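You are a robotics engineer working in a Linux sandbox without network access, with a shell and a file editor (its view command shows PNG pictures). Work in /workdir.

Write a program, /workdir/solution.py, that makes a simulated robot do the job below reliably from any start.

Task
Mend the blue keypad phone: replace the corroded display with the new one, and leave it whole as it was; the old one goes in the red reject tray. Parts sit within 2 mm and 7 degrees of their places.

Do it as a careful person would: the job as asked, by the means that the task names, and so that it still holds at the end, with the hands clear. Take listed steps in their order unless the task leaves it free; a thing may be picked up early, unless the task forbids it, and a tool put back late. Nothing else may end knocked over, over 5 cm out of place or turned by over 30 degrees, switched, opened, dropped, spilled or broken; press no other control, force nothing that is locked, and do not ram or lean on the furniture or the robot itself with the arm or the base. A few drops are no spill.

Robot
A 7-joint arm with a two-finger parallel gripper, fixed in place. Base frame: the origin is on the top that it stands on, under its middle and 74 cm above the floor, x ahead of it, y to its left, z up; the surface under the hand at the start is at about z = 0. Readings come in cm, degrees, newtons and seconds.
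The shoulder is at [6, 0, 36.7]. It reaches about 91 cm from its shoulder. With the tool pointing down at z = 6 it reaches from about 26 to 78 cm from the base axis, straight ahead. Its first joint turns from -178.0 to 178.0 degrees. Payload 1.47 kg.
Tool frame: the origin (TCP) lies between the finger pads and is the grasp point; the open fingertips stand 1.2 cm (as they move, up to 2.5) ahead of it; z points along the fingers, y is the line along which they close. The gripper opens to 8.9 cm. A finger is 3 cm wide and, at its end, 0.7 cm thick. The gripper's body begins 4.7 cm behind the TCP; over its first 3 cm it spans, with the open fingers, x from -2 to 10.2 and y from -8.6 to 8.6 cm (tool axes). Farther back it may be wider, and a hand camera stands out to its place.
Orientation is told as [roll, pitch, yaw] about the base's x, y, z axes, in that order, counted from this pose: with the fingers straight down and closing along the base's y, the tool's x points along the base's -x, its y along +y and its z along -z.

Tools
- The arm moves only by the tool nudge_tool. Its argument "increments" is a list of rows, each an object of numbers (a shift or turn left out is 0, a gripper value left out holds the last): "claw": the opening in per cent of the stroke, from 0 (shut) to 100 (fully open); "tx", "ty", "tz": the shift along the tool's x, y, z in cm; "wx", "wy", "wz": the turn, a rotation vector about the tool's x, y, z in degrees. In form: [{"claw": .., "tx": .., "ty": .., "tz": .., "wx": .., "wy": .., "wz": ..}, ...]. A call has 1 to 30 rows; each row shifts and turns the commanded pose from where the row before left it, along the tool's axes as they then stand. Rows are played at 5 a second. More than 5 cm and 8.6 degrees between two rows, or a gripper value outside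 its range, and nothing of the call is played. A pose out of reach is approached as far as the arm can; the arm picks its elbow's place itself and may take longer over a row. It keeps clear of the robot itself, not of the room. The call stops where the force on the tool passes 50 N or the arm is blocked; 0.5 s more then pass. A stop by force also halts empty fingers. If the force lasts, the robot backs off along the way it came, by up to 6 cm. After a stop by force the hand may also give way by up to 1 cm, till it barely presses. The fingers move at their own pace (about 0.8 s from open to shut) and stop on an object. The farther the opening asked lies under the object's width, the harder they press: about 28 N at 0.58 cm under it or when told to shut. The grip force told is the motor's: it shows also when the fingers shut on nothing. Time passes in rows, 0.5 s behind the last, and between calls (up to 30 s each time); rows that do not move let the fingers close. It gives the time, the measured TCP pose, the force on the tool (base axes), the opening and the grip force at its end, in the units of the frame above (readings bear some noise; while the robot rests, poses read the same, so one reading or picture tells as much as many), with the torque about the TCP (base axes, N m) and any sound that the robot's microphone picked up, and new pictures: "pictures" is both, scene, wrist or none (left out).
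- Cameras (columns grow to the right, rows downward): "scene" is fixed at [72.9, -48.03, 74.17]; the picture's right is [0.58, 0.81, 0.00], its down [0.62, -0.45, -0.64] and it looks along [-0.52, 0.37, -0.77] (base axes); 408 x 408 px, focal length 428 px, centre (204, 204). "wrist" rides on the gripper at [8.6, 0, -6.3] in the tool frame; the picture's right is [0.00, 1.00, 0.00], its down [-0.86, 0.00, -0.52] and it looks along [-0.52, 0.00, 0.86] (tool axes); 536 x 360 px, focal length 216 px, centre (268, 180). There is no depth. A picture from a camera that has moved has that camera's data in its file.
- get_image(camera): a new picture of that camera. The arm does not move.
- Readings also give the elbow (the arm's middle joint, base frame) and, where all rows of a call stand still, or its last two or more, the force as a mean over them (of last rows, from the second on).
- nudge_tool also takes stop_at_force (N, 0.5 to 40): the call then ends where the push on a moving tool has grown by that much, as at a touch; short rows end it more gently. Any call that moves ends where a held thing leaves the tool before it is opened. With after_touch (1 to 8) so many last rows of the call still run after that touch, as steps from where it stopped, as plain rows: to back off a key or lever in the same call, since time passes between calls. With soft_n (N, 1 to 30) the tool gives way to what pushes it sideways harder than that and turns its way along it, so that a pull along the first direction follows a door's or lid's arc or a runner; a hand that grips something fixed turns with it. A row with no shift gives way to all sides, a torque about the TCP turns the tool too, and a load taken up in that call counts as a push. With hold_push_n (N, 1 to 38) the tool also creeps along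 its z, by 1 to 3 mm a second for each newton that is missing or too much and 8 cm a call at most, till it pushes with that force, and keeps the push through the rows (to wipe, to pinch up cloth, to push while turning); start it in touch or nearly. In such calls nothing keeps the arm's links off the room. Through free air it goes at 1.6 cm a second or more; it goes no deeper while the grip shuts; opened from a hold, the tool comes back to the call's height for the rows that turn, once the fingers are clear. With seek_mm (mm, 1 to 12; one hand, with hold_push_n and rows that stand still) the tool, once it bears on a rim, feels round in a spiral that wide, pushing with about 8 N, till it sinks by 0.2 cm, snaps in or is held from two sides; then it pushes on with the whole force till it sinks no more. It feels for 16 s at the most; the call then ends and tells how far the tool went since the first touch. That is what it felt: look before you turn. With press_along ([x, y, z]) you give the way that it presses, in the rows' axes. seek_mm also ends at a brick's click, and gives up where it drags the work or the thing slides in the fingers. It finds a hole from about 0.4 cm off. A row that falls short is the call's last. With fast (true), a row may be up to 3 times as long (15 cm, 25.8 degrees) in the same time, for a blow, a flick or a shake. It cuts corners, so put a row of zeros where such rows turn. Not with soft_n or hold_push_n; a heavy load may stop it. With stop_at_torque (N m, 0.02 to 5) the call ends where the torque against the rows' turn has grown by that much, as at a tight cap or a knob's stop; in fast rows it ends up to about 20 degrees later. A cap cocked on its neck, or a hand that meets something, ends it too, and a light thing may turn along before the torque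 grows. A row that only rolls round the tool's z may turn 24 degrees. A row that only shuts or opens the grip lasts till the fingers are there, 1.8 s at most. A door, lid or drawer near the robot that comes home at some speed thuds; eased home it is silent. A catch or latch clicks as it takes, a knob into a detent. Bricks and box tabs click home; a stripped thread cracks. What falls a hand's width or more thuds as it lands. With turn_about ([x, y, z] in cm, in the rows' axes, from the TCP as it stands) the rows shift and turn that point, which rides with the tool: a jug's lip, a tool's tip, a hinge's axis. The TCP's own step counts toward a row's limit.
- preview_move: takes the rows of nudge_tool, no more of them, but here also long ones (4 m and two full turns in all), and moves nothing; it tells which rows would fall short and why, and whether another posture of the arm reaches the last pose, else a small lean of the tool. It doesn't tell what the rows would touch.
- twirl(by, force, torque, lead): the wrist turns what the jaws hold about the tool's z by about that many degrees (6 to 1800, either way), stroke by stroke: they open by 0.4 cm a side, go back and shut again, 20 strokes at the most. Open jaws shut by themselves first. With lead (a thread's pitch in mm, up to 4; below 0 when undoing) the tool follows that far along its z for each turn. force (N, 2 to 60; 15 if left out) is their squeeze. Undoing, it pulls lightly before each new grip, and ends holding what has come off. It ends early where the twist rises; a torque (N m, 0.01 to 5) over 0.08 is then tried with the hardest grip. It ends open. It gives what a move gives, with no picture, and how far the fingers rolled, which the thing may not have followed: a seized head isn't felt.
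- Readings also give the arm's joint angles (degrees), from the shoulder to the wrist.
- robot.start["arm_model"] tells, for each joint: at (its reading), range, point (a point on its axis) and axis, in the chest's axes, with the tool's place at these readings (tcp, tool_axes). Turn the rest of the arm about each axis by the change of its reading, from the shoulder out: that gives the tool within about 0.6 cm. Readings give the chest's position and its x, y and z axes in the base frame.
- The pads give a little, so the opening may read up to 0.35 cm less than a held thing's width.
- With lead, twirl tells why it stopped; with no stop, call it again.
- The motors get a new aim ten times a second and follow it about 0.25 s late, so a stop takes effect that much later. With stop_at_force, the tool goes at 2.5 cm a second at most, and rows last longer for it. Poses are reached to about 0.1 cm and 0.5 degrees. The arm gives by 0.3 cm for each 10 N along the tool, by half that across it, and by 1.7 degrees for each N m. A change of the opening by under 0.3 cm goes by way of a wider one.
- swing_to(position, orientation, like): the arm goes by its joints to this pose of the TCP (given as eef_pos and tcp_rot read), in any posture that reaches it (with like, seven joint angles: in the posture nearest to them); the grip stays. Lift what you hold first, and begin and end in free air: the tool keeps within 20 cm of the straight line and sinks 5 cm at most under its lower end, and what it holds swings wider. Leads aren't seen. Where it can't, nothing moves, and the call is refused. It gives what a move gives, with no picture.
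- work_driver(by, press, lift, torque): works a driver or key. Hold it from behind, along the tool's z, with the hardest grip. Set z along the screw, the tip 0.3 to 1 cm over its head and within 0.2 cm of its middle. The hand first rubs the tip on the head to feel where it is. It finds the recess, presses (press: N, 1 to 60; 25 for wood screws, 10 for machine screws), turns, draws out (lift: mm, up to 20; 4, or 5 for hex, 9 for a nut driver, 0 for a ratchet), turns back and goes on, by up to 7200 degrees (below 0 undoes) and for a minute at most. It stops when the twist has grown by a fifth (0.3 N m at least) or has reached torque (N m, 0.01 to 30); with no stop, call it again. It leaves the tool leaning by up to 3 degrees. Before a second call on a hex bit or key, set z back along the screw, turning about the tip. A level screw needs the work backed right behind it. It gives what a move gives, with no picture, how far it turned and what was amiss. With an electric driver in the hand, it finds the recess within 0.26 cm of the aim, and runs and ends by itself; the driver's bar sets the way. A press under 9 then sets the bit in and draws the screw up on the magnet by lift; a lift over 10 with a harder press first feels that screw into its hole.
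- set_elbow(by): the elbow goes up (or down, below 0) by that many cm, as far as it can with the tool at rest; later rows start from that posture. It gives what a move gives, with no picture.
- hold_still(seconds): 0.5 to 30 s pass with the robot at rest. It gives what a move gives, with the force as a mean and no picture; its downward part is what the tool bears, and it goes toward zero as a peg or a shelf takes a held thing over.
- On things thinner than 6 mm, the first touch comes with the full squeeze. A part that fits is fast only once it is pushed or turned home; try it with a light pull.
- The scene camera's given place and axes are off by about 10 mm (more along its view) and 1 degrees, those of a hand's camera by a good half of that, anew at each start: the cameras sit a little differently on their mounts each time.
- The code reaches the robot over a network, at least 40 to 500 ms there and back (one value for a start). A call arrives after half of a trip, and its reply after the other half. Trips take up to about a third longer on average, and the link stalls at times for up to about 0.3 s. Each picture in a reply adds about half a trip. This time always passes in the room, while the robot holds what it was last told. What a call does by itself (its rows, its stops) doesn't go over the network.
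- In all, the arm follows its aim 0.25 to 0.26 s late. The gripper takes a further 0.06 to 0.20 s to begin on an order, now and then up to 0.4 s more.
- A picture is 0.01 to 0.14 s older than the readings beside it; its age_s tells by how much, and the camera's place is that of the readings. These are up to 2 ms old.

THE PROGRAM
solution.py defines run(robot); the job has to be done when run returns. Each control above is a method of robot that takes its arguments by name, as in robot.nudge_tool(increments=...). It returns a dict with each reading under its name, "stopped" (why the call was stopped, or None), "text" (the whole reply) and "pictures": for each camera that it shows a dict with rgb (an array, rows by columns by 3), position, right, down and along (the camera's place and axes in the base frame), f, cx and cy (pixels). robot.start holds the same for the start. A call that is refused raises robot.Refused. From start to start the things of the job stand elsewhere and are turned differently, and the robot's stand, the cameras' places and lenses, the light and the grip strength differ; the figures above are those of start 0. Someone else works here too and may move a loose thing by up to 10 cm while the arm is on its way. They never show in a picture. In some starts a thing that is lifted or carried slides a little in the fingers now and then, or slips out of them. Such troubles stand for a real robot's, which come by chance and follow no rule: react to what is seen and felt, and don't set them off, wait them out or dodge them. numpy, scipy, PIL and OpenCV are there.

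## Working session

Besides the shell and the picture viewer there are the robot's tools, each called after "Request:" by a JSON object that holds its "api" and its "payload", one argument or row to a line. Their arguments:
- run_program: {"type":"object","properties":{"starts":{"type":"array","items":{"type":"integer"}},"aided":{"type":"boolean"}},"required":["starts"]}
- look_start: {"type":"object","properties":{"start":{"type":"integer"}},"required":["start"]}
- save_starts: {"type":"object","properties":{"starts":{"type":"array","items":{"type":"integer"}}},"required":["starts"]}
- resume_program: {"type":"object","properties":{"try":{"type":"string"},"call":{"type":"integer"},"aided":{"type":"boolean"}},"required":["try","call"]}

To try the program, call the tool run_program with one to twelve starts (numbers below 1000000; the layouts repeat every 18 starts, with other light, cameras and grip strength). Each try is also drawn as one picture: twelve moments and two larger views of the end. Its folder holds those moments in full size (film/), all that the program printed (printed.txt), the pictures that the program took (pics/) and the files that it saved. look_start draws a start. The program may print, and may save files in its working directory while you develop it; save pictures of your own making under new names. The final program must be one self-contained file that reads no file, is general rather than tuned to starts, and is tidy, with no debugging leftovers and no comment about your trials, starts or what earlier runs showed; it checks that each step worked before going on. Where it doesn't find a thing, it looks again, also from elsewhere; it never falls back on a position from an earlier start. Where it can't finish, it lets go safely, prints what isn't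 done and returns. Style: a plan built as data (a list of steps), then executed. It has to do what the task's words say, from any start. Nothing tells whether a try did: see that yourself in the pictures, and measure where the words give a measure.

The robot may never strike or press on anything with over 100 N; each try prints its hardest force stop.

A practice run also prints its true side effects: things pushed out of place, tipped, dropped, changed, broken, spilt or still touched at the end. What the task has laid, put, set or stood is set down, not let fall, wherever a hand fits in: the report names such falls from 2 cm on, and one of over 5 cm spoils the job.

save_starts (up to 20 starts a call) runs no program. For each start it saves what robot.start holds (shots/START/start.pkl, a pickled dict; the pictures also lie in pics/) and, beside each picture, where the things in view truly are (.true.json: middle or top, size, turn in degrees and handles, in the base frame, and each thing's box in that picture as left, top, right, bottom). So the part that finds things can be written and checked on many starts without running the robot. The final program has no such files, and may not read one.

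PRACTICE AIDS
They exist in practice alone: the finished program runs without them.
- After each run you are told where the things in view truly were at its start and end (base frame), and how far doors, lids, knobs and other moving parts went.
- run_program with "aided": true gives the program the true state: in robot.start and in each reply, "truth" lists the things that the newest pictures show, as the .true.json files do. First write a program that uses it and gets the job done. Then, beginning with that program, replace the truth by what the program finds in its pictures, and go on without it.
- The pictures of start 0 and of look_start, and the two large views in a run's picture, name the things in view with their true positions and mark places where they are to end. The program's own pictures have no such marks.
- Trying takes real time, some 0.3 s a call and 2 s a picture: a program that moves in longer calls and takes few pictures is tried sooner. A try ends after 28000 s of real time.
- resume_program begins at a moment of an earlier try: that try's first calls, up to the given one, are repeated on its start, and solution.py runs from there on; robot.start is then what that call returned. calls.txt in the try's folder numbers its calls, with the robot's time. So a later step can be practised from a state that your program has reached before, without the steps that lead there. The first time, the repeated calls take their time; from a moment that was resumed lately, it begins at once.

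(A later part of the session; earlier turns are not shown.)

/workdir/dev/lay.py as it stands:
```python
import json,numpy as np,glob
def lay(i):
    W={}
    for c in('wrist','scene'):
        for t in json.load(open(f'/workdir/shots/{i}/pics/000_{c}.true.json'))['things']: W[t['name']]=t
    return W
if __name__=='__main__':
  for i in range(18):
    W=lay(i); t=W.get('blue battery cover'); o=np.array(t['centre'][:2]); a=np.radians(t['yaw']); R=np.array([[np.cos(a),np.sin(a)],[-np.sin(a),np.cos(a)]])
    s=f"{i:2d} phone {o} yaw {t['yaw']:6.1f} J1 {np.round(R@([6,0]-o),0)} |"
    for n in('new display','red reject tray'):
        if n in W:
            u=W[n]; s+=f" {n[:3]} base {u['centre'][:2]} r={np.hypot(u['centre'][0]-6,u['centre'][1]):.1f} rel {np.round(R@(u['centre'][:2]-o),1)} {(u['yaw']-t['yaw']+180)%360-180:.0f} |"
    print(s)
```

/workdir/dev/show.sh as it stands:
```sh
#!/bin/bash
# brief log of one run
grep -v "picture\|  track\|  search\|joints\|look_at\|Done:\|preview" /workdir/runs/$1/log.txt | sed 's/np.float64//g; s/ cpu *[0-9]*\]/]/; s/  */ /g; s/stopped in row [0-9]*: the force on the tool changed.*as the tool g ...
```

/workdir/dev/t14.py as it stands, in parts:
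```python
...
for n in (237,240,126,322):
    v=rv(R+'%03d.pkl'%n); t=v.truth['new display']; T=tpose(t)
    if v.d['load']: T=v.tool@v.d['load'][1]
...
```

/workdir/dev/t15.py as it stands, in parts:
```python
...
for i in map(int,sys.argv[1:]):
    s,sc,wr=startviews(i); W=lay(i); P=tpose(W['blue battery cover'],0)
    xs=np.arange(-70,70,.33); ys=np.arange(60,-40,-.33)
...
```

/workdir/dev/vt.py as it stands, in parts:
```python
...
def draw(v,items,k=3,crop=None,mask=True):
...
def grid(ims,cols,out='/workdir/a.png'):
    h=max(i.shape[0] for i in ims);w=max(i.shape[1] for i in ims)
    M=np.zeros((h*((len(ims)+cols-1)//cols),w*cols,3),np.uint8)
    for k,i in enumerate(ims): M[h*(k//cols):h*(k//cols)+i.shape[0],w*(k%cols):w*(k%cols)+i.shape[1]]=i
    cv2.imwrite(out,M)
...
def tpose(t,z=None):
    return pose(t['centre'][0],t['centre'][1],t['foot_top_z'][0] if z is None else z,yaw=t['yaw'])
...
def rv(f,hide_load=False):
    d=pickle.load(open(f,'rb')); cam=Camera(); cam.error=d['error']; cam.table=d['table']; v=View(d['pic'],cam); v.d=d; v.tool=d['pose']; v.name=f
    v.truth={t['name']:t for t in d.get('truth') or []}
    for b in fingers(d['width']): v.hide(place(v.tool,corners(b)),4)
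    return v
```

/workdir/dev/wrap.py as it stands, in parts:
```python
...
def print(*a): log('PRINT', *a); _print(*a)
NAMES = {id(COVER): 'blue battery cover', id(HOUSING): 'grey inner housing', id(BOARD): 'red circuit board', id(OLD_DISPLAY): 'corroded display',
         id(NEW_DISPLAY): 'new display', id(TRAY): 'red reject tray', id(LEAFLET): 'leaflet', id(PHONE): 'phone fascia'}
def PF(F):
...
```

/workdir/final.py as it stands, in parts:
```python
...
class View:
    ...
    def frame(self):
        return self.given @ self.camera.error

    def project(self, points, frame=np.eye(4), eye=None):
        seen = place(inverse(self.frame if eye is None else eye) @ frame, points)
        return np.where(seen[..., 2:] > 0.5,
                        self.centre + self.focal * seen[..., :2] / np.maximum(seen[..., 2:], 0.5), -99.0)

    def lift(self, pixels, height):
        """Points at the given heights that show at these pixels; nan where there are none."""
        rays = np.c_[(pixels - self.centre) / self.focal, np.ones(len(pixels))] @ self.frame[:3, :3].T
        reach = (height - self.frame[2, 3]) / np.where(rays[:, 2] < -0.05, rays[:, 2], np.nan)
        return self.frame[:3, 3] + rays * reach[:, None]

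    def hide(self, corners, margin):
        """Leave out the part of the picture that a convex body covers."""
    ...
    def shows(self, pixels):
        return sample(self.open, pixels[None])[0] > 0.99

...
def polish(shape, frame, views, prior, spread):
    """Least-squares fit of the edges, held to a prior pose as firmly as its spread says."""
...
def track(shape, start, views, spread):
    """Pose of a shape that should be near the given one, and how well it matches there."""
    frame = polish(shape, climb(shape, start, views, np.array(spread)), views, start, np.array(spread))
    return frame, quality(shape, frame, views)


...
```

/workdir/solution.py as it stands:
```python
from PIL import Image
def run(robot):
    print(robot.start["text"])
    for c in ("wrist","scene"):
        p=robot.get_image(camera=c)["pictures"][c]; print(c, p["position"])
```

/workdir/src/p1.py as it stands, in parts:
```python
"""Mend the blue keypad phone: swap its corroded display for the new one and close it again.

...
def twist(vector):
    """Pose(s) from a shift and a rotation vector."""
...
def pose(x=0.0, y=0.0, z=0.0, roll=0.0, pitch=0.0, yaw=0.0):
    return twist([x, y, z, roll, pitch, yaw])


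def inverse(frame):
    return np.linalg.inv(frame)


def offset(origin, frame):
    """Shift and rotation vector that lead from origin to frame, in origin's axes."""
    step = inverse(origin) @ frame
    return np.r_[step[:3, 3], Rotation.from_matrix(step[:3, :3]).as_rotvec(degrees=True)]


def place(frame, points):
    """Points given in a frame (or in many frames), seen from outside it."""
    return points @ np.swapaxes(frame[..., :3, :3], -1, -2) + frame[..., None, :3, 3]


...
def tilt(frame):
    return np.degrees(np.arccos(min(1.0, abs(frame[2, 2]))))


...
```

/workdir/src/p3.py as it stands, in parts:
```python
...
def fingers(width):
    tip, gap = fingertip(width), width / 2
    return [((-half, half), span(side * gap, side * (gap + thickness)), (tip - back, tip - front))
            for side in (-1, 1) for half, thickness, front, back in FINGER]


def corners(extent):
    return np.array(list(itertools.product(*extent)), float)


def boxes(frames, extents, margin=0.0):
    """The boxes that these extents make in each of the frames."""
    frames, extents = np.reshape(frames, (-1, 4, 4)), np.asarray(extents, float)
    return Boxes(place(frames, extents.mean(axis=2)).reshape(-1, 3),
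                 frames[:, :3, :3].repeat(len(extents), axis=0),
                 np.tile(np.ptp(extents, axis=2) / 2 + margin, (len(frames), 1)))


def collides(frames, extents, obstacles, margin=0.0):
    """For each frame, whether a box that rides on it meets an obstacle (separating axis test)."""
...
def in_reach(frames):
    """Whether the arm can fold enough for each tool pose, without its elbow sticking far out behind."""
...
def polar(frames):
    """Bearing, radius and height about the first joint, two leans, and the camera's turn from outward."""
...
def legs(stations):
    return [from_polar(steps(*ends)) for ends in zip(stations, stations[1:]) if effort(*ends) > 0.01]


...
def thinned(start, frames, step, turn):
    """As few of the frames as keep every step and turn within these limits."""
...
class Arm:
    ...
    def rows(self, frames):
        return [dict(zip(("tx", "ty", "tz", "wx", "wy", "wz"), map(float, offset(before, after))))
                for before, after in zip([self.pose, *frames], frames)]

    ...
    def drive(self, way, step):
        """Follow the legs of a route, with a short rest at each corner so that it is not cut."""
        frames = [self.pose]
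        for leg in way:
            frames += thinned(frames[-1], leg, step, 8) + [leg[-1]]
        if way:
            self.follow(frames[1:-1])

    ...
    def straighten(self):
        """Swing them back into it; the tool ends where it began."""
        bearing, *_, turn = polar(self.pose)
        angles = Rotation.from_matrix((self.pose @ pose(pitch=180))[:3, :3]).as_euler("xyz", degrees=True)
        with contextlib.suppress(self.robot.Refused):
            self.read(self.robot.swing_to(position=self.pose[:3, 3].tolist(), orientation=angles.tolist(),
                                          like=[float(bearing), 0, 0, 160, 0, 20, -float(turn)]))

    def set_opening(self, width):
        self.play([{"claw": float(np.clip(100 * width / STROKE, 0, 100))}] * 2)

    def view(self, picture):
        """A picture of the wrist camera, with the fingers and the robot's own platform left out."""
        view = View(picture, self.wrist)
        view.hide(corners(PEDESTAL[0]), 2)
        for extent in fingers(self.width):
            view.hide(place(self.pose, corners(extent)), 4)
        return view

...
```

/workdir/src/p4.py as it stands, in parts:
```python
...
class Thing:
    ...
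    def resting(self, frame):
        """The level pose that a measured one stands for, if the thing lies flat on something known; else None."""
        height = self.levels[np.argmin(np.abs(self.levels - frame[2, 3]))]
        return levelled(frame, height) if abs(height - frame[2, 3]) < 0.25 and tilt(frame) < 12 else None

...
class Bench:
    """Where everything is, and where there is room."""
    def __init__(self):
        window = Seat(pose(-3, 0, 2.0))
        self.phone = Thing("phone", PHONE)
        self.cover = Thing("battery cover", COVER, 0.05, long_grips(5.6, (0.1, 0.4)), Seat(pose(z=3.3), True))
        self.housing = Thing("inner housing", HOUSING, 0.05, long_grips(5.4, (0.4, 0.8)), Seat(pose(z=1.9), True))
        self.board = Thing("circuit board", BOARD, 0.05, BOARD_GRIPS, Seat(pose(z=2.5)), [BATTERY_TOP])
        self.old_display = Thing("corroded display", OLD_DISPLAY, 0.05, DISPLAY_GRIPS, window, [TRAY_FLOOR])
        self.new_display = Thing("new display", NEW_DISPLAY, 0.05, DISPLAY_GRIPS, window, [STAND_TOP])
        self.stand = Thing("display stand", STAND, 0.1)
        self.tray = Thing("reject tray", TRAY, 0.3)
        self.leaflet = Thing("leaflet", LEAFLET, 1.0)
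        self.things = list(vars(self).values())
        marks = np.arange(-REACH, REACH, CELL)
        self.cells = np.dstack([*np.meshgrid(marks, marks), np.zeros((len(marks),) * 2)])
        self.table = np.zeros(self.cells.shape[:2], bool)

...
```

View /workdir/a.png

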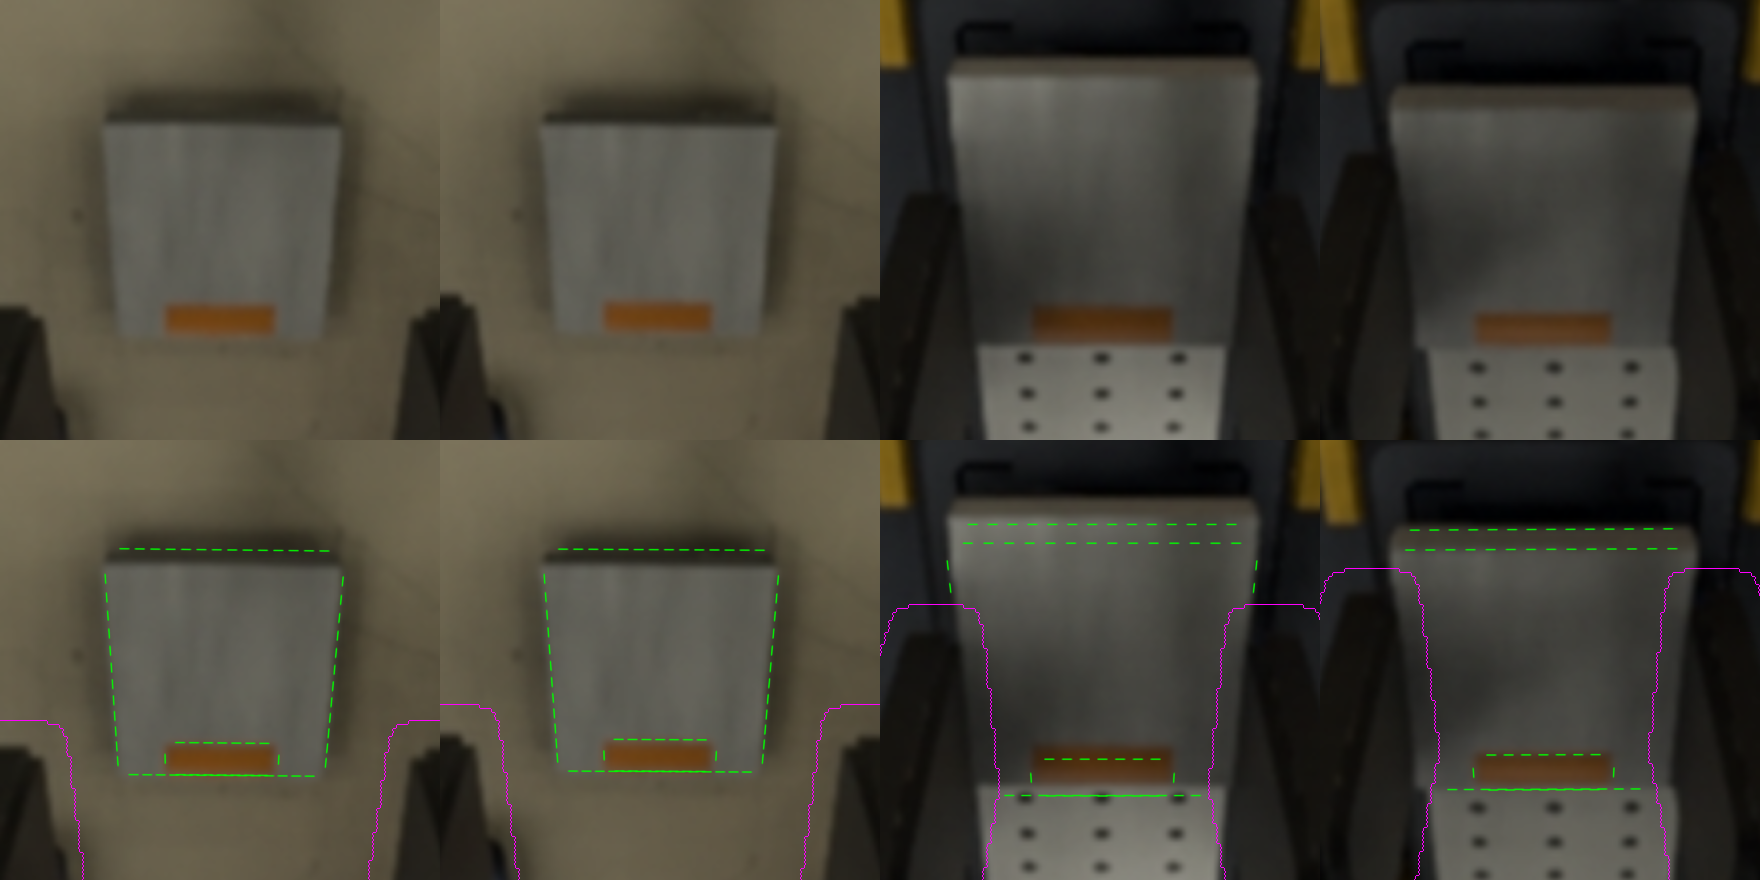

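```bash
cd /workdir/dev; cat > t16.py <<'E'
from vt import *
import collections
MODE=[0]
_ve=visible_edges
def visible_edges(shape, frame, view):
    if not MODE[0]: return _ve(shape,frame,view)
    pixels = view.project(shape.edges, frame)
    run = view.project(shape.edges + 0.05 * shape.along, frame) - pixels
    normals = run[:, ::-1] * [1, -1] / np.maximum(np.linalg.norm(run, axis=1, keepdims=True), 1e-9)
    other_end = view.project(shape.edges + shape.wall[:, None] * shape.frame[:3, 2], frame)
    wall_pixels = np.abs(((other_end - pixels) * normals).sum(axis=1))
    facing = ((place(inverse(frame), view.frame[None, :3, 3]) - shape.edges) * shape.outward).sum(axis=1) > 0
    seen = (shape.wall <= 0) | (facing & (wall_pixels > MODE[0]))
    index = np.flatnonzero(seen & view.shows(pixels + 3 * normals) & view.shows(pixels - 3 * normals))
    return index, pixels[index], normals[index]
S={'new display':(NEW_DISPLAY,'new_display'),'corroded display':(OLD_DISPLAY,'old_display'),'blue battery cover':(COVER,'cover'),'grey inner housing':(HOUSING,'housing'),'red reject tray':(TRAY,'tray')}
res=collections.defaultdict(list); b=Bench(); rng=np.random.default_rng(0)
for d in sorted(glob.glob('/workdir/runs/03[35]_*')):
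    want=collections.defaultdict(set)
    for l in open(d+'/log.txt'):
        if ' noted ' in l:
            n=int(l[l.index('c')+1:l.index('cpu')]); nm=l.split('noted ')[1].split(' (')[0]; want[n].add(nm)
    for n in want:
        try: v=rv(d+'/%03d.pkl'%n)
        except FileNotFoundError: continue
        for name,(sh,key) in S.items():
            t=v.truth.get(name)
            if not t or t['tilt']>0 or not any(w in name for w in want[n]): continue
            if name[0] in 'bg' and rng.random()<.6: continue
            th=getattr(b,key); T=tpose(t); T=th.resting(T)
            if T is None: continue
            st=T@pose(*rng.normal(size=2)*.15,yaw=rng.normal()*1)
            if v.d['load']: v.hide(place(v.tool@v.d['load'][1],OLD_DISPLAY.edges),6)
            for m in (0,3.5,5):
                MODE[0]=m
                f,q=track(sh,st,[v],NEARBY if th.seat else LEVEL); fl=th.resting(f)
                g=f if fl is None else polish(sh,fl,[v],fl,np.array(FLAT))
                res[name,m].append([*offset(T,g)[[0,1,5]],tilt(f),f[2,3]-T[2,3],q,fl is None])
for k in sorted(res):
    r=np.array(res[k],float); print(k,len(r),'mean',r.mean(0),'rms',np.sqrt((r[:,:5]**2).mean(0)),'max',abs(r[:,:5]).max(0),'minq %.2f'%r[:,5].min())
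E
time python t16.py
```

```text
('blue battery cover', 0) 20 mean [ 0.01 -0.   -0.04  0.44  0.04  1.04  0.  ] rms [0.08 0.05 0.29 0.54 0.05] max [0.21 0.12 0.57 1.29 0.14] minq 0.97
('blue battery cover', 3.5) 20 mean [ 0.01 -0.   -0.04  0.44  0.04  1.04  0.  ] rms [0.09 0.05 0.29 0.53 0.05] max [0.21 0.12 0.57 1.17 0.14] minq 0.97
('blue battery cover', 5) 20 mean [ 0.02 -0.   -0.04  0.48  0.04  1.04  0.  ] rms [0.08 0.05 0.29 0.59 0.05] max [0.21 0.12 0.57 1.28 0.14] minq 0.97
('corroded display', 0) 24 mean [-0.02 -0.02  0.    1.08  0.01  1.05  0.  ] rms [0.05 0.06 0.33 1.77 0.06] max [0.11 0.15 0.65 4.04 0.12] minq 0.89
('corroded display', 3.5) 24 mean [-0.02 -0.02  0.    1.06  0.01  1.05  0.  ] rms [0.05 0.06 0.32 1.75 0.06] max [0.11 0.15 0.61 3.72 0.12] minq 0.89
('corroded display', 5) 24 mean [-0.02 -0.02  0.01  1.22  0.01  1.05  0.  ] rms [0.05 0.06 0.32 1.93 0.06] max [0.11 0.15 0.67 4.05 0.12] minq 0.89
('grey inner housing', 0) 18 mean [-0.03 -0.01  0.21  0.27  0.04  0.95  0.  ] rms [0.06 0.04 0.36 0.34 0.05] max [0.09 0.08 0.77 0.86 0.11] minq 0.89
('grey inner housing', 3.5) 18 mean [-0.03 -0.01  0.22  0.27  0.04  0.95  0.  ] rms [0.06 0.04 0.36 0.34 0.05] max [0.09 0.08 0.77 0.86 0.11] minq 0.89
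('grey inner housing', 5) 18 mean [-0.03 -0.01  0.21  0.27  0.04  0.95  0.  ] rms [0.06 0.04 0.36 0.34 0.05] max [0.09 0.08 0.77 0.85 0.11] minq 0.89
('new display', 0) 70 mean [ 0.04 -0.01  0.11  1.32 -0.07  0.98  0.01] rms [0.11 0.05 0.39 1.85 0.11] max [0.34 0.17 1.17 4.24 0.29] minq 0.67
('new display', 3.5) 70 mean [ 0.04 -0.01  0.08  1.17 -0.06  0.99  0.01] rms [0.11 0.05 0.38 1.66 0.11] max [0.3  0.17 1.16 4.23 0.29] minq 0.67
('new display', 5) 70 mean [ 0.04 -0.01  0.08  1.35 -0.07  0.98  0.01] rms [0.11 0.05 0.38 1.88 0.11] max [0.29 0.17 1.16 4.23 0.29] minq 0.67
('red reject tray', 0) 24 mean [-0.08  0.04  0.04  0.17 -0.07  0.91  0.  ] rms [0.2  0.13 0.4  0.19 0.07] max [0.57 0.41 0.93 0.37 0.13] minq 0.63
('red reject tray', 3.5) 24 mean [-0.08  0.03 -0.03  0.17 -0.07  0.91  0.  ] rms [0.19 0.13 0.5  0.18 0.07] max [0.57 0.41 1.64 0.34 0.13] minq 0.63
('red reject tray', 5) 24 mean [-0.08  0.04  0.03  0.17 -0.07  0.91  0.  ] rms [0.19 0.13 0.41 0.19 0.07] max [0.57 0.41 0.93 0.37 0.13] minq 0.63
real	3m4.090s
user	2m59.496s
sys	0m4.457s
```

```bash
cd /workdir; for s in 2 11; do dev/show.sh 035_start$s 160 | sed -n '/choose new/,/choose circuit/p' | grep -v "lined\|swing\|close_up\|  *miss \[.*\] \[" | cut -c7- | uniq -f2 | awk '/sink True/{printf "%s ", $NF; next}{print}' | cut -c1-210; echo; done; grep -h "c10[1-4] " runs/035_start8/log.txt | cut -c1-200
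```

```text
c 89] choose new display InPhone ((4.4, -0.45, 0, 0, True, -20, 8, False, 5.333333333333333), 5.666666666666667, 'psi -165', 'OnTable')
c 93] PRINT Trying again: the new display is not where it was.
c101] noted new display (19.22 6.36 1.27 yaw 10.8 tilt 0.0) TRUE (19.19 6.36 1.30 yaw 10.8 tilt 0)
c103] choose new display InPhone ((4.4, -0.45, 0, 0, True, -20, 8, False, 5.333333333333333), 5.666666666666667, 'psi -165', 'OnTable')
c106] PRINT Trying again: the hand did not get where it was sent.
c109] choose new display InPhone ((4.4, -0.45, 0, 0, True, -20, 8, False, 5.333333333333333), 5.666666666666667, 'psi -165', 'OnTable')
c112] PRINT Trying again: the new display is not where it was.
c120] noted new display (19.12 6.55 1.55 yaw 6.6 tilt 7.4) TRUE (19.19 6.36 1.30 yaw 10.8 tilt 0)
c121] choose new display InPhone ((3.8, -0.45, -1.5, 0, False, -50, 0, False, 5.833333333333334), 4.8, 'psi -93', 'OnTable')
c124] noted new display (19.23 6.38 1.27 yaw 11.0 tilt 0.0) TRUE (19.19 6.36 1.30 yaw 10.8 tilt 0)
c126] feel False F 2.5 miss [-0.3 -0.03 0.23] None
c130] carried to (-13.50 -3.00 0.00 yaw 35.0 tilt 0.0) at (-13.50 -3.23 3.33 yaw 35.4 tilt 0.3)
c131] feel True F 2.5 miss [0.09 0.06 0.25] (-13.39 -2.94 0.26 yaw 34.9 tilt 0.3)
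c134] noted new display (-13.36 -2.91 0.00 yaw 34.7 tilt 0.0) TRUE (-13.38 -2.97 0.00 yaw 34.8 tilt 0)
c135] choose new display InPhone ((3.8, 0.15, 0, 0, False, 0, 0, False, 1.0), 4.3, 'psi 53', 'InPhone')
c139] noted new display (-13.42 -2.90 0.00 yaw 34.6 tilt 0.0) TRUE (-13.38 -2.97 0.00 yaw 34.8 tilt 0)
c141] feel False F 2.5 miss [-0.07 -0.07 0.06] None
c145] carried to (-3.00 0.00 2.00 yaw 0.0 tilt 0.0) at (-3.07 -0.17 3.36 yaw -0.0 tilt 0.2)
c146] PRINT Trying again: the new display has slid too far in the fingers.
c147] carried to (-13.50 -4.50 0.00 yaw 0.0 tilt 0.0) at (-13.57 -4.51 3.27 yaw 0.0 tilt 0.1)
c148] feel True F 2.5 miss [0.03 0.06 0.28] (-13.47 -4.44 0.28 yaw 0.0 tilt 0.1)
c151] noted new display (-13.26 -4.43 0.00 yaw 0.3 tilt 0.0) TRUE (-13.31 -4.46 0.00 yaw -0.2 tilt 0)
c152] choose new display InPhone ((3.8, 0.15, 0, 0, False, 0, 0, False, 0.0), 4.8, 'psi 17', 'InPhone')
c155] noted new display (-13.27 -4.42 0.00 yaw 0.2 tilt 0.0) TRUE (-13.31 -4.46 0.00 yaw -0.2 tilt 0)
c157] feel False F 2.5 miss [ 0.06 -0.01 -0.02] None
c161] EVENT stopped in row 6: the held thing left the tool []
c161] PRINT Trying again: the part slipped out of the fingers.
c169] noted new display (-5.08 -0.89 2.00 yaw -5.6 tilt 0.0) TRUE (-5.17 -0.89 2.00 yaw -7.2 tilt 6)
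c170] choose new display InPhone ((3.8, 0.15, 0, 0, False, 0, 0, False, 0.0), 4.8, 'psi 22', 'InPhone')
c173] noted new display (-5.03 -0.85 2.00 yaw -5.8 tilt 0.0) TRUE (-5.17 -0.89 2.00 yaw -7.2 tilt 6)
c175] feel False F 2.5 miss [-0.09 0.01 -0.07] None
c179] carried to (-3.00 0.00 2.00 yaw 0.0 tilt 0.0) at (-3.13 -0.12 3.27 yaw -0.0 tilt 0.1)
4.80 4.74 4.75 4.86 4.80 4.77 4.83 4.82 4.85 4.87 4.74 4.80 c268] PRINT Trying again: the new display does not go into its seat.
c269] carried to (-13.50 -4.50 0.00 yaw 0.0 tilt 0.0) at (-13.52 -4.54 3.09 yaw 0.1 tilt 0.3)
c270] feel True F 2.5 miss [0.01 0.05 0.16] (-13.48 -4.45 0.16 yaw 0.1 tilt 0.3)
c273] noted new display (-13.23 -4.35 0.00 yaw -3.6 tilt 0.0) TRUE (-13.45 -4.31 0.00 yaw -4.2 tilt 0)
c273] choose new display InPhone ((3.8, 0.15, 0, 0, False, 0, 0, False, 0.0), 4.8, 'psi 13', 'InPhone')
c276] noted new display (-13.25 -4.35 0.00 yaw -3.6 tilt 0.0) TRUE (-13.45 -4.31 0.00 yaw -4.2 tilt 0)
c278] feel False F 2.5 miss [ 0.03 -0. 0.01] None
c282] carried to (-3.00 0.00 2.00 yaw 0.0 tilt 0.0) at (-3.04 -0.23 3.26 yaw -0.2 tilt 0.2)
4.61 c296] noted new display (-2.97 0.01 2.00 yaw 0.5 tilt 0.0) TRUE (-2.97 0.02 2.00 yaw -0.2 tilt 0)
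c297] choose circuit board InPhone ((4.5, -0.35, 0, 0.0, False, 0, 0, False, 0.0), 5.5, 'psi 5', 'InPhone')

c103] choose new display InPhone ((3.8, 0.15, 0, 0, False, 0, 0, False, 0.0), 4.8, 'psi 30', 'InPhone')
c106] noted new display (20.80 2.80 1.27 yaw 36.2 tilt 0.0) TRUE (20.75 2.73 1.30 yaw 36.3 tilt 0)
c108] feel False F 2.5 miss [-0.08 -0.05 -0.01] None
c112] EVENT stopped in row 10: the held thing left the tool []
c112] PRINT Trying again: the part slipped out of the fingers.
c120] noted new display (-1.67 -0.50 2.26 yaw 1.5 tilt 6.8) TRUE (-1.73 -0.58 1.90 yaw 1.3 tilt 7)
c121] choose new display InPhone ((3.8, 0.15, -0.8, 0, False, 0, 0, False, 0.8), 4.8, 'psi -5', 'InPhone')
c124] noted new display (-1.66 -0.49 2.28 yaw 1.6 tilt 7.1) TRUE (-1.73 -0.58 1.90 yaw 1.3 tilt 7)
c126] feel False F 2.5 miss [-0.03 0.02 -0.07] None
c130] carried to (-3.00 -0.00 2.00 yaw -0.0 tilt 0.0) at (-2.98 -0.03 3.44 yaw 0.4 tilt 0.2)
4.69 4.73 4.64 4.73 4.68 4.70 4.71 4.72 4.71 4.77 4.71 4.78 c209] PRINT Trying again: the new display does not go into its seat.
c210] carried to (13.50 -3.00 0.00 yaw -0.0 tilt 0.0) at (13.57 -2.97 3.16 yaw 0.1 tilt 0.3)
c211] feel True F 2.5 miss [0.05 0.01 0.14] (13.55 -2.98 0.14 yaw 0.1 tilt 0.2)
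c214] noted new display (13.46 -3.03 0.00 yaw -0.1 tilt 0.0) TRUE (13.48 -3.01 0.00 yaw 0.3 tilt 0)
c214] choose new display InPhone ((3.8, 0.15, 0, 0, False, 0, 0, False, 0.0), 4.8, 'psi -1', 'InPhone')
c217] noted new display (13.43 -3.03 0.00 yaw -0.4 tilt 0.0) TRUE (13.48 -3.01 0.00 yaw 0.3 tilt 0)
c219] feel False F 2.5 miss [ 0.01 0.02 -0.04] None
c223] carried to (-3.00 -0.00 2.00 yaw -0.0 tilt 0.0) at (-2.99 0.07 3.23 yaw 0.1 tilt 0.2)
4.59 c233] noted new display (-2.98 -0.00 2.00 yaw 0.1 tilt 0.0) TRUE (-3.03 -0.09 2.00 yaw 0.3 tilt 0)
c234] choose circuit board InPhone ((4.5, -0.35, 0, 0.0, False, 0, 0, False, 0.0), 5.5, 'psi 12', 'InPhone')

[  263 c101 cpu 104]     feel True F 2.5 miss [-0.03 -0.01  0.51] (34.48 19.50 0.51 yaw 0.1 tilt 0.2)
[  265 c103 cpu 104] PRINT Trying again: the hand did not get where it was sent.
```

```bash
cd /workdir/dev; grep "c 9[0-9] \|c10[3-9] \|c11[0-2] \|c 89 " ../runs/035_start2/log.txt | grep "track\|EVENT\|joints\|prev\|swing" | cut -c1-190; cat > t14.py <<'E'
from vt import *
R='/workdir/runs/035_start2/'
ims=[]
for n in (93,124):
    v=rv(R+'%03d.pkl'%n); T=v.d['things']['new display']; v.hide(corners(PEDESTAL[0]),2)
    ims+= [draw(v,[(NEW_DISPLAY,T)],2)]
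grid(ims,2)
E
python t14.py
```

```text
[  188 c 92 cpu  47]       joints [-117.    8.  -10.  161.   -4.   31.  174.]
[  188 c 93 cpu  48]     track new display 1 q 0.47 (19.13 6.88 1.32 yaw 11.1 tilt 0.2) from (19.20 6.35 1.27 yaw 10.5 tilt 0.0) TRUE (19.19 6.36 1.30 yaw 10.8 tilt 0)
[  197 c 96 cpu  48]       joints [-110.   -8.  -28.  175.  -18.   13.    1.]
[  203 c 99 cpu  50]       joints [-118.   -7.  -28.  174.  -13.   14.   17.]
[  213 c103 cpu  56]       preview 20 row 2, 3 (row 2: the arm would meet the robot's body; short by 3.1 cm and 0.0 degrees; another posture of the 
[  213 c103 cpu  56]       preview 23 row 2, 3 (row 2: the arm would meet the robot's body; short by 3.1 cm and 0.0 degrees; another posture of the 
[  213 c103 cpu  56]       preview 23 row 2, 3 (row 2: the arm would meet the robot's body; short by 3.1 cm and 0.0 degrees; another posture of the 
[  227 c108 cpu  58]       preview 7 row 6 (row 6: the arm would meet the robot's body; short by 1.0 cm and 0.0 degrees; another posture of the arm
[  227 c108 cpu  58]       preview 9 row 8 (row 8: the arm would meet the robot's body; short by 1.0 cm and 0.0 degrees; another posture of the arm
[  227 c108 cpu  58]       preview 10 row 9 (row 9: the arm would meet the robot's body; short by 1.0 cm and 0.0 degrees; another posture of the arm
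[  227 c108 cpu  58]       preview 7 row 6 (row 6: the arm would meet the robot's body; short by 1.0 cm and 0.0 degrees; another posture of the arm
[  229 c109 cpu  59]       preview 10 row 2, 3, 4, 5, 6, 7, 8, 9, 10 (row 2: the arm would meet the robot's body; short by 1.0 cm and 12.0 degrees; 
[  235 c111 cpu  60]       joints [-126.    8.   -2.  161.   -7.   31.  175.]
[  235 c112 cpu  60]     track new display 1 q 0.45 (19.17 6.54 1.33 yaw 11.5 tilt 0.4) from (19.22 6.36 1.27 yaw 10.8 tilt 0.0) TRUE (19.19 6.36 1.30 yaw 10.8 tilt 0)
```

View /workdir/a.png

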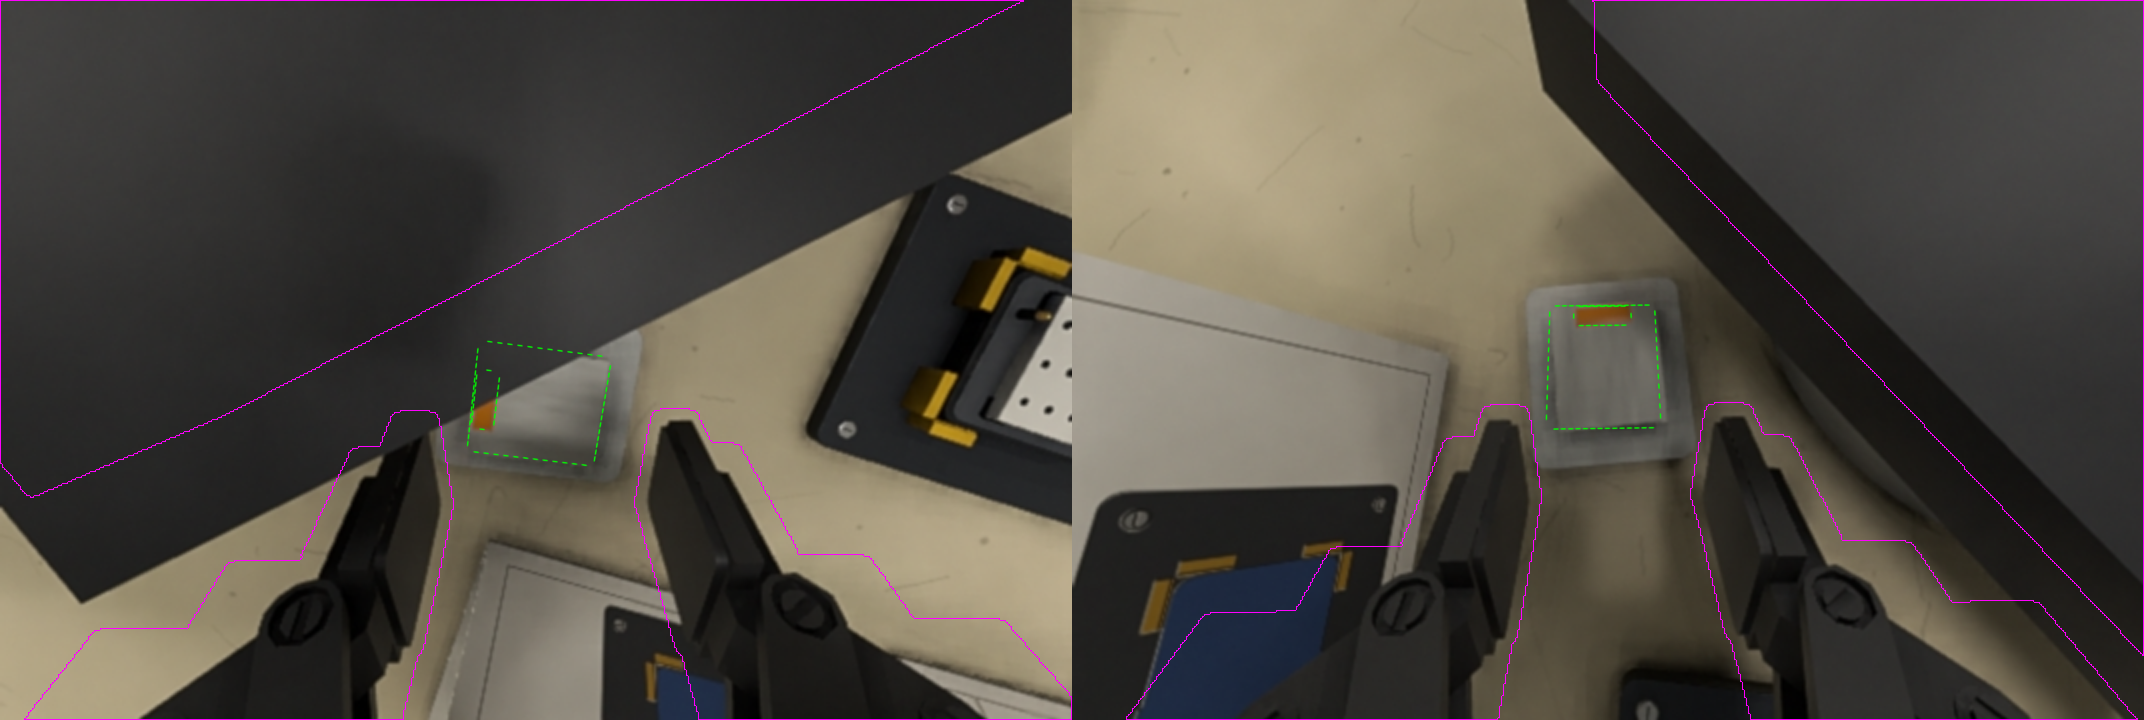

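```bash
cd /workdir/dev; cat > t14.py <<'E'
from vt import *
R='/workdir/runs/035_start2/'
v=rv(R+'093.pkl'); print(v.frame[:3,3])
for z in (6.3,8,10): print(z, v.lift(np.array([[82,603],[1070,114],[0,507]])/2,z)[:,:2].ravel())
v=rv(R+'124.pkl'); print(v.frame[:3,3])
for z in (5,6.3,8,10): print(z,'low', v.lift(np.array([[1543-1072,90],[2100-1072,685],[1527-1072,0]])/2,z)[:,:2].ravel(),'top',v.lift(np.array([[1572-1072,0],[2143-1072,580]])/2,z)[:,:2].ravel())
v=rv('/workdir/runs/035_start9/015.pkl'); print(v.frame[:3,3])
E
python t14.py; grep -n "PEDESTAL" ../src/*.py | cut -c1-200; grep -n "PEDESTAL =" src_v1/p3.py src_v2/p3.py
```

```text
[ -5.71 -11.79  15.61]
6.3 [-19.13 -13.9    5.31 -13.83 -19.19 -10.98]
8 [-16.68 -13.52   3.3  -13.46 -16.73 -11.13]
10 [-13.8  -13.07   0.93 -13.02 -13.83 -11.3 ]
[ -5.23 -17.49  16.66]
5 low [-15.14 -12.22   6.4  -11.99 -18.24 -10.53] top [-17.28  -9.38   5.59  -9.32]
6.3 low [-14.03 -12.81   5.1  -12.61 -16.79 -11.3 ] top [-15.94 -10.28   4.38 -10.23]
8 low [-12.59 -13.58   3.41 -13.41 -14.89 -12.32] top [-14.18 -11.46   2.8  -11.42]
10 low [-10.89 -14.48   1.41 -14.35 -12.66 -13.51] top [-12.12 -12.85   0.95 -12.82]
[32.52 20.31 25.07]
../src/p3.py:14:PEDESTAL = [((-13.3, 13.3), (-11.3, 21), (6.3, 10)), ((-8, 8), (-8, 8), (0, 6.3)), ((0, 12), (-6, 6), (10, 45))]
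../src/p3.py:265:        view.hide(corners(PEDESTAL[0]), 2)
../src/p4.py:109:        groups = [boxes(np.eye(4), PEDESTAL, max(margin, 0.3)),
src_v1/p3.py:12:PEDESTAL = [((-13.3, 13.3), (-11.3, 21), (6.3, 10)), ((-8, 8), (-8, 8), (0, 6.3)), ((0, 12), (-6, 6), (10, 45))]
src_v2/p3.py:14:PEDESTAL = [((-13.3, 13.3), (-11.3, 21), (6.3, 10)), ((-8, 8), (-8, 8), (0, 6.3)), ((0, 12), (-6, 6), (10, 45))]
```

```bash
cd /workdir/dev; cat > t17.py <<'E'
from vt import *
def boxlines(v,im,e,col,k):
    c=corners(e)
    for i in range(8):
        for j in range(i):
            if (c[i]!=c[j]).sum()==1:
                P=v.project(np.linspace(c[i],c[j],200))
                for p in P[::2]:
                    if p[0]>-90: cv2.circle(im,tuple((p*k).astype(int)),1,col,-1)
ims=[]
for d in ('035_start8','033_start4','033_start17','033_start10','035_start6','035_start0','035_start11','035_start16','035_start1'):
    best=None
    for f in sorted(glob.glob(f'/workdir/runs/{d}/*.pkl')):
        v=rv(f)
        if v.rgb.shape[1]<500 or int(f[-7:-4])<12: continue
        e=np.array([[13.3,-12,10],[13.3,-12,6],[13.3,0,10],[0,-12,10],[13.3,21,10],[13.3,21,6],[13.3,12,6]]); s=v.shows(v.project(e)).sum()-np.linalg.norm(v.frame[:3,3])/30
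        if best is None or s>best[0]: best=s,v
    v=best[1]; k=1.2; im=cv2.resize(np.clip(v.rgb**.7*5.5,0,255).astype(np.uint8)[...,::-1],None,fx=k,fy=k).copy()
    boxlines(v,im,PEDESTAL[0],(0,0,255),k); boxlines(v,im,((-13.8,13.8),(-13,21),(6,10)),(0,255,0),k); cv2.putText(im,d,(5,15),0,.5,(0,255,255)); ims.append(im)
grid(ims,3)
E
python t17.py
```

```text
(no output)
```

View /workdir/a.png

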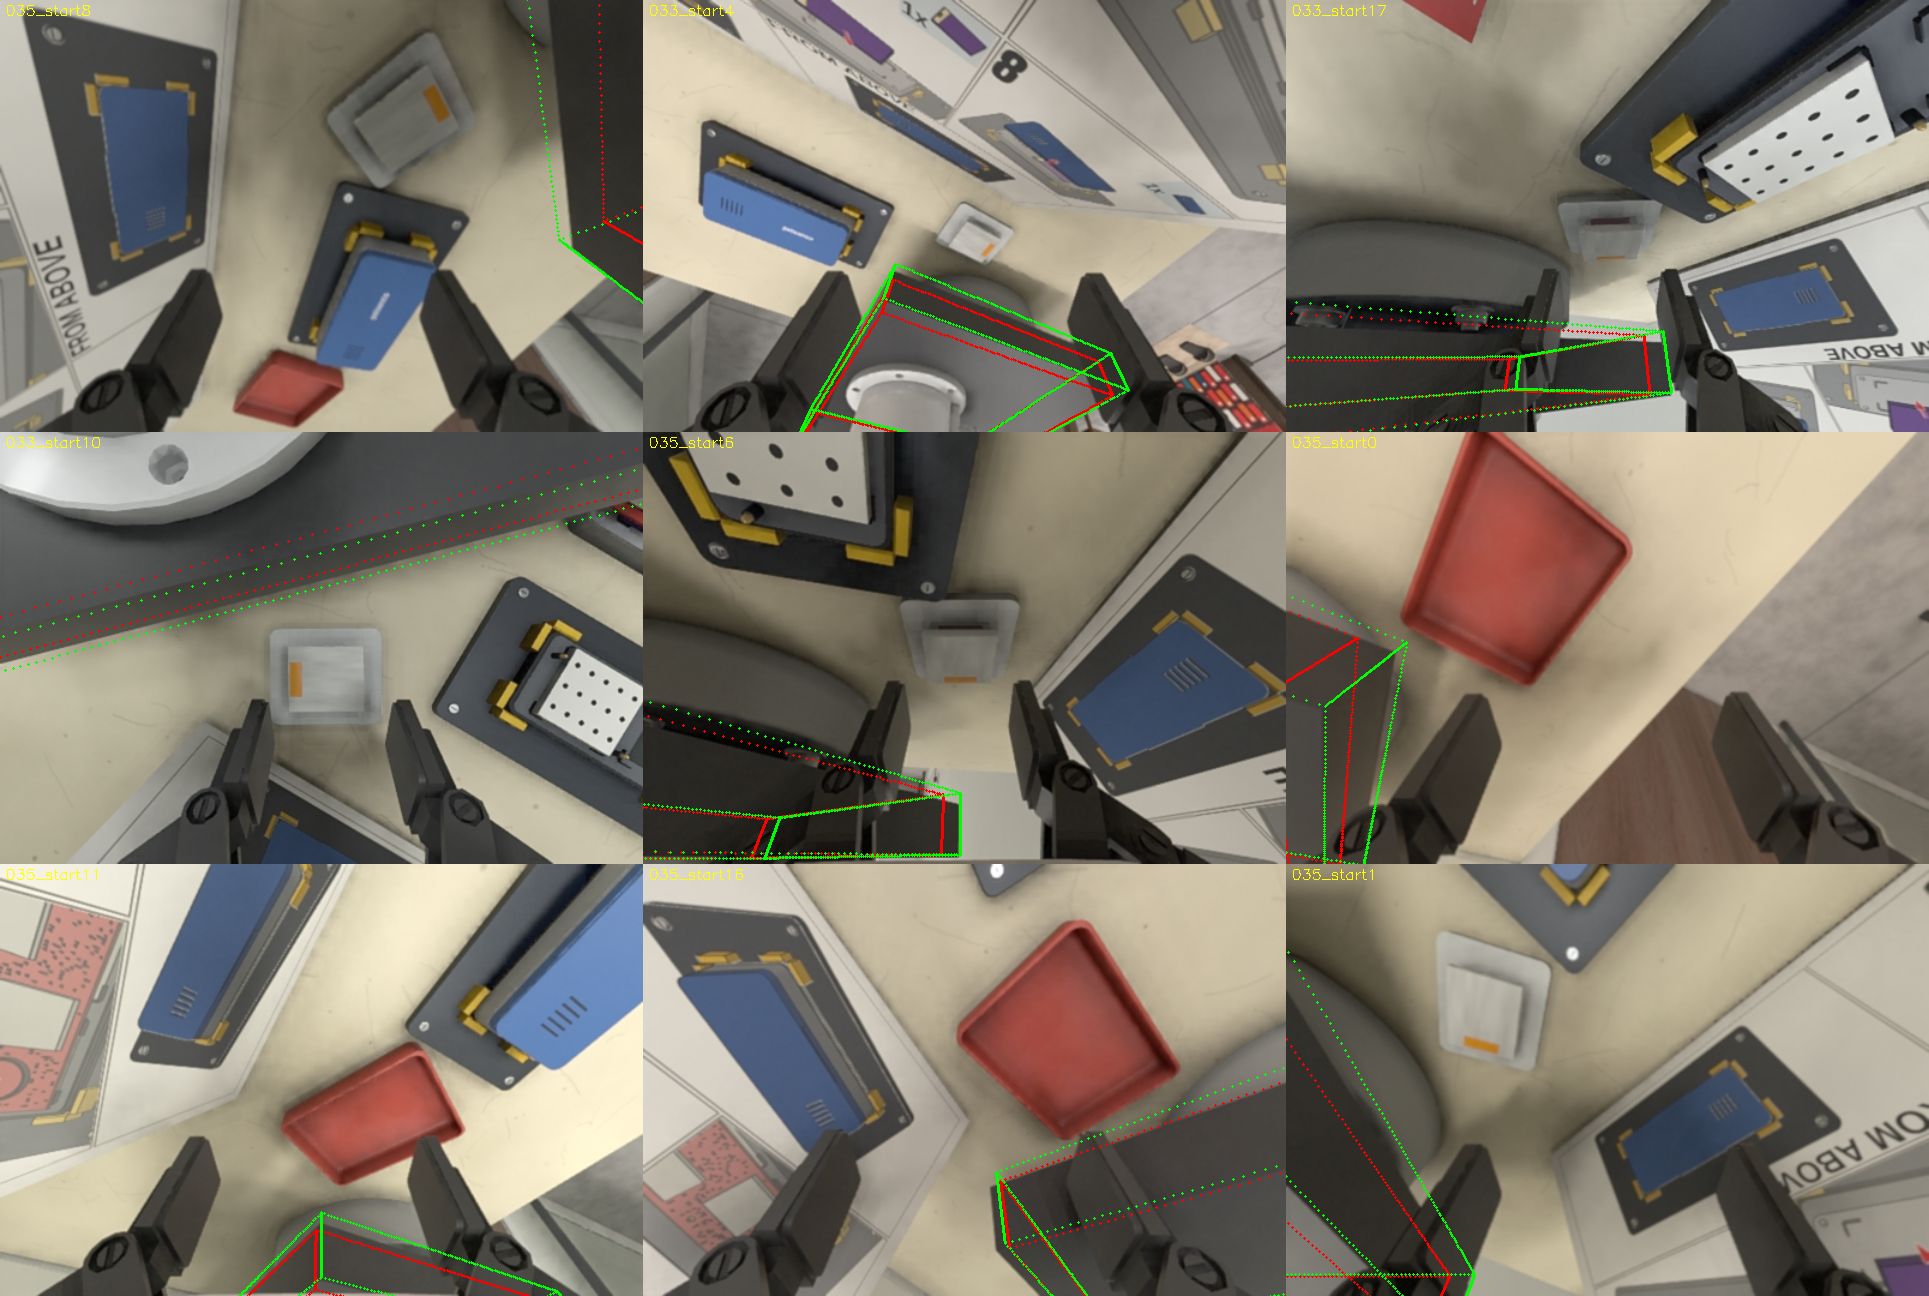

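```bash
cd /workdir/dev; cat e21.py; cat ../runs/032*/printed.txt | head -40
```

```text
import pickle,time
def run(robot):
    np.set_printoptions(precision=2, suppress=True, linewidth=200)
    f=open('log.txt','w')
    def L(*x): print(*x,file=f,flush=True)
    W={t['name']:t for t in robot.start['truth']}
    t=W['new display']; part=pose(*t['centre'][:2],1.3,yaw=t['yaw'])
    arm=Arm(robot); s=polar(arm.pose); g=polar(part@DOWN)
    up=np.r_[s[0],max(s[1],31),max(s[2],32),s[3:]]; across=np.r_[g[0],31,up[2:]]
    arm.drive(legs([s,up,across,np.r_[across[:2],32,0,0,0]]),4.5)
    def swing(like):
        ang=Rotation.from_matrix((arm.pose@pose(pitch=180))[:3,:3]).as_euler('xyz',degrees=True)
        try:
            arm.read(robot.swing_to(position=arm.pose[:3,3].tolist(),orientation=ang.tolist(),like=list(map(float,like)))); L('swing',np.array(like),arm.joints)
        except robot.Refused as e: L('refused',e)
    L(arm.joints)
    swing([g[0]-40,20,60,146,113,-36,-100]); swing([g[0],0,0,160,0,20,0])
    out=[]; t0=time.time()
    for endwise in (0,1):
        width=(3.8,4.4)[endwise]; arm.set_opening(width+.5)
        for side in (0,180):
            for lean in (0,-15,-25,-35,-45,15,25,35,45):
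                for roll in (0,-12,12):
                    tip=-.45 if lean else .15
                    anchor=1.5*lean/45; height=tip+(1.5-abs(anchor))*np.sin(np.radians(abs(lean)))
                    tool=part@pose(yaw=90*endwise)@pose(0,0,height,yaw=side)@pose(roll=roll)@pose(pitch=lean)@DOWN@pose(x=-anchor,z=-fingertip(width))
                    p=polar(tool); 
                    if polar(tool@pose(z=-10))[1]<p[1]-1: continue
                    a=polar(tool@pose(z=-7)); c=polar(arm.pose)
                    way=legs([c,np.r_[a[0],31,26,a[3:]],np.r_[a[0],max(a[1],24),a[2]+4,a[3:]],a,polar(tool@pose(z=-3.5)),p])
                    fr=thinned(arm.pose,np.concatenate(way),4,15)
                    o=robot.preview_move(increments=arm.rows(fr))
                    r=o.get('would fall short')
                    out.append(dict(tool=tool,key=(endwise,side,lean,roll),res=r,n=len(fr),width=width+.5,frames=fr))
                    L((endwise,side,lean,roll),'psi %.0f'%p[5],len(fr),r)
    L(time.time()-t0)
    pickle.dump(out,open('out.pkl','wb'))
```

```bash
cd /workdir; cat > dev/e22.py <<'E'

import pickle,time,re
def run(robot):
    arm=Arm(robot); rng=np.random.default_rng(3); out=[]
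    def goto(b):
        s=polar(arm.pose); up=np.r_[s[0],31,36,s[3:]]; across=np.r_[b,31,36,0,0,0]
        arm.drive(legs([s,up,across]),4.5); arm.straighten()
    arm.set_opening(4.8)
    for name,b,n,make in (('-y',-110,np.array([0,1.,0]),lambda:[rng.uniform(-10,12),-16]),('+x',0,np.array([-1.,0,0]),lambda:[17,rng.uniform(-10,19)]),('+y',70,np.array([0,-1.,0]),lambda:[rng.uniform(4,12),25])):
        goto(b); k=0
        plat=boxes(np.eye(4),[((-13.5,13.5),(-13,22.5),(6.5,10))])
        while k<(70 if name=='-y' else 35):
            lean=rng.normal(size=2)*18-n[[1,0]]*[-1,1]*12
            tool=pose(*make(),rng.uniform(2.6,5))@pose(roll=lean[0],pitch=lean[1])@pose(yaw=rng.uniform(-180,180))@DOWN
            fr=twist(np.outer(np.arange(-14,6,.1),[*n,0,0,0]))@tool
            hit=collides(fr,HAND+fingers(4.8),plat)
            if hit[0] or not hit.any(): continue
            i=np.argmax(hit); c=fr[i]
            sl=twist(np.outer(np.arange(-3,3.1,.3),[*n,0,0,0]))@c
            if not in_reach(sl).all() or abs(polar(sl)[:,5]).max()>150: continue
            a=polar(pose(*(-3*n))@sl[0]); s=polar(arm.pose)
            way=np.concatenate(legs([s,np.r_[a[0],31,26,a[3:]],np.r_[a[0],max(a[1],25),a[2]+4,a[3:]],a]))
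            pre=thinned(arm.pose,way,12,45)
            if len(pre)>9: continue
            r=robot.preview_move(increments=arm.rows(list(pre)+list(sl))).get('would fall short')
            out.append(dict(name=name,sl=sl,n=n,pre=len(pre),res=r)); k+=1
    pickle.dump(out,open('out.pkl','wb'))
E
cat src/p[1-5].py dev/e22.py > solution.py
```

```text
(no output)
```

Request:
{"api": "run_program", "payload": {
  "starts": [0],
  "aided": true
}}

```text
start 0: the program crashed; ended at 27 s after 111 calls; force stops 1, the hardest at 56 N; side effects: none; picture: runs/037_start0/film.png
truly, at the start (base frame, cm): new display middle [54.2, -9.5, 1.6], turned 17.0 degrees; phone fascia middle [35.0, -10.0, 2.2], turned 0.0 degrees; grey inner housing middle [35.0, -10.0, 2.7], turned 0.0 degrees; blue battery cover middle [35.0, -10.0, 3.7], turned 0.0 degrees; tray top [16.5, -15.5, 0.4], turned -7.0 degrees; red reject tray middle [16.5, -15.5, 1.0], turned -7.0 degrees; small parts board middle [54.2, -9.5, 0.7], turned 17.0 degrees; leaflet middle [36.0, 11.2, 13.3], turned 0.0 degrees
truly, at the end (base frame, cm): new display middle [54.2, -9.5, 1.6], turned 17.0 degrees; phone fascia middle [35.0, -10.0, 2.2], turned 0.0 degrees; grey inner housing middle [35.0, -10.0, 2.7], turned 0.0 degrees; blue battery cover middle [35.0, -10.0, 3.7], turned 0.0 degrees; tray top [16.5, -15.5, 0.4], turned -7.0 degrees; leaflet middle [36.0, 11.2, 13.3], turned 0.0 degrees
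Traceback (most recent call last):
  File "solution.py", line 1519, in run
    goto(b); k=0
    ~~~~^^^
  File "solution.py", line 1516, in goto
    arm.drive(legs([s,up,across]),4.5); arm.straighten()
    ~~~~~~~~~^^^^^^^^^^^^^^^^^^^^^^^^^
  File "solution.py", line 677, in drive
    self.follow(frames[1:-1])
    ~~~~~~~~~~~^^^^^^^^^^^^^^
  File "solution.py", line 666, in follow
    raise Trouble("the hand did not get where it was sent")
<run_path>.Trouble: the hand did not get where it was sent
```

```bash
cd /workdir; sed -i 's/        goto(b); k=0/        k=0; goto(min(b,-20))/; s/pre=thinned(arm.pose,way,12,45)/pre=thinned(arm.pose,way,16,55)/; s/^    pickle.dump/        pickle.dump/' dev/e22.py; cat src/p[1-5].py dev/e22.py > solution.py
```

```text
(no output)
```

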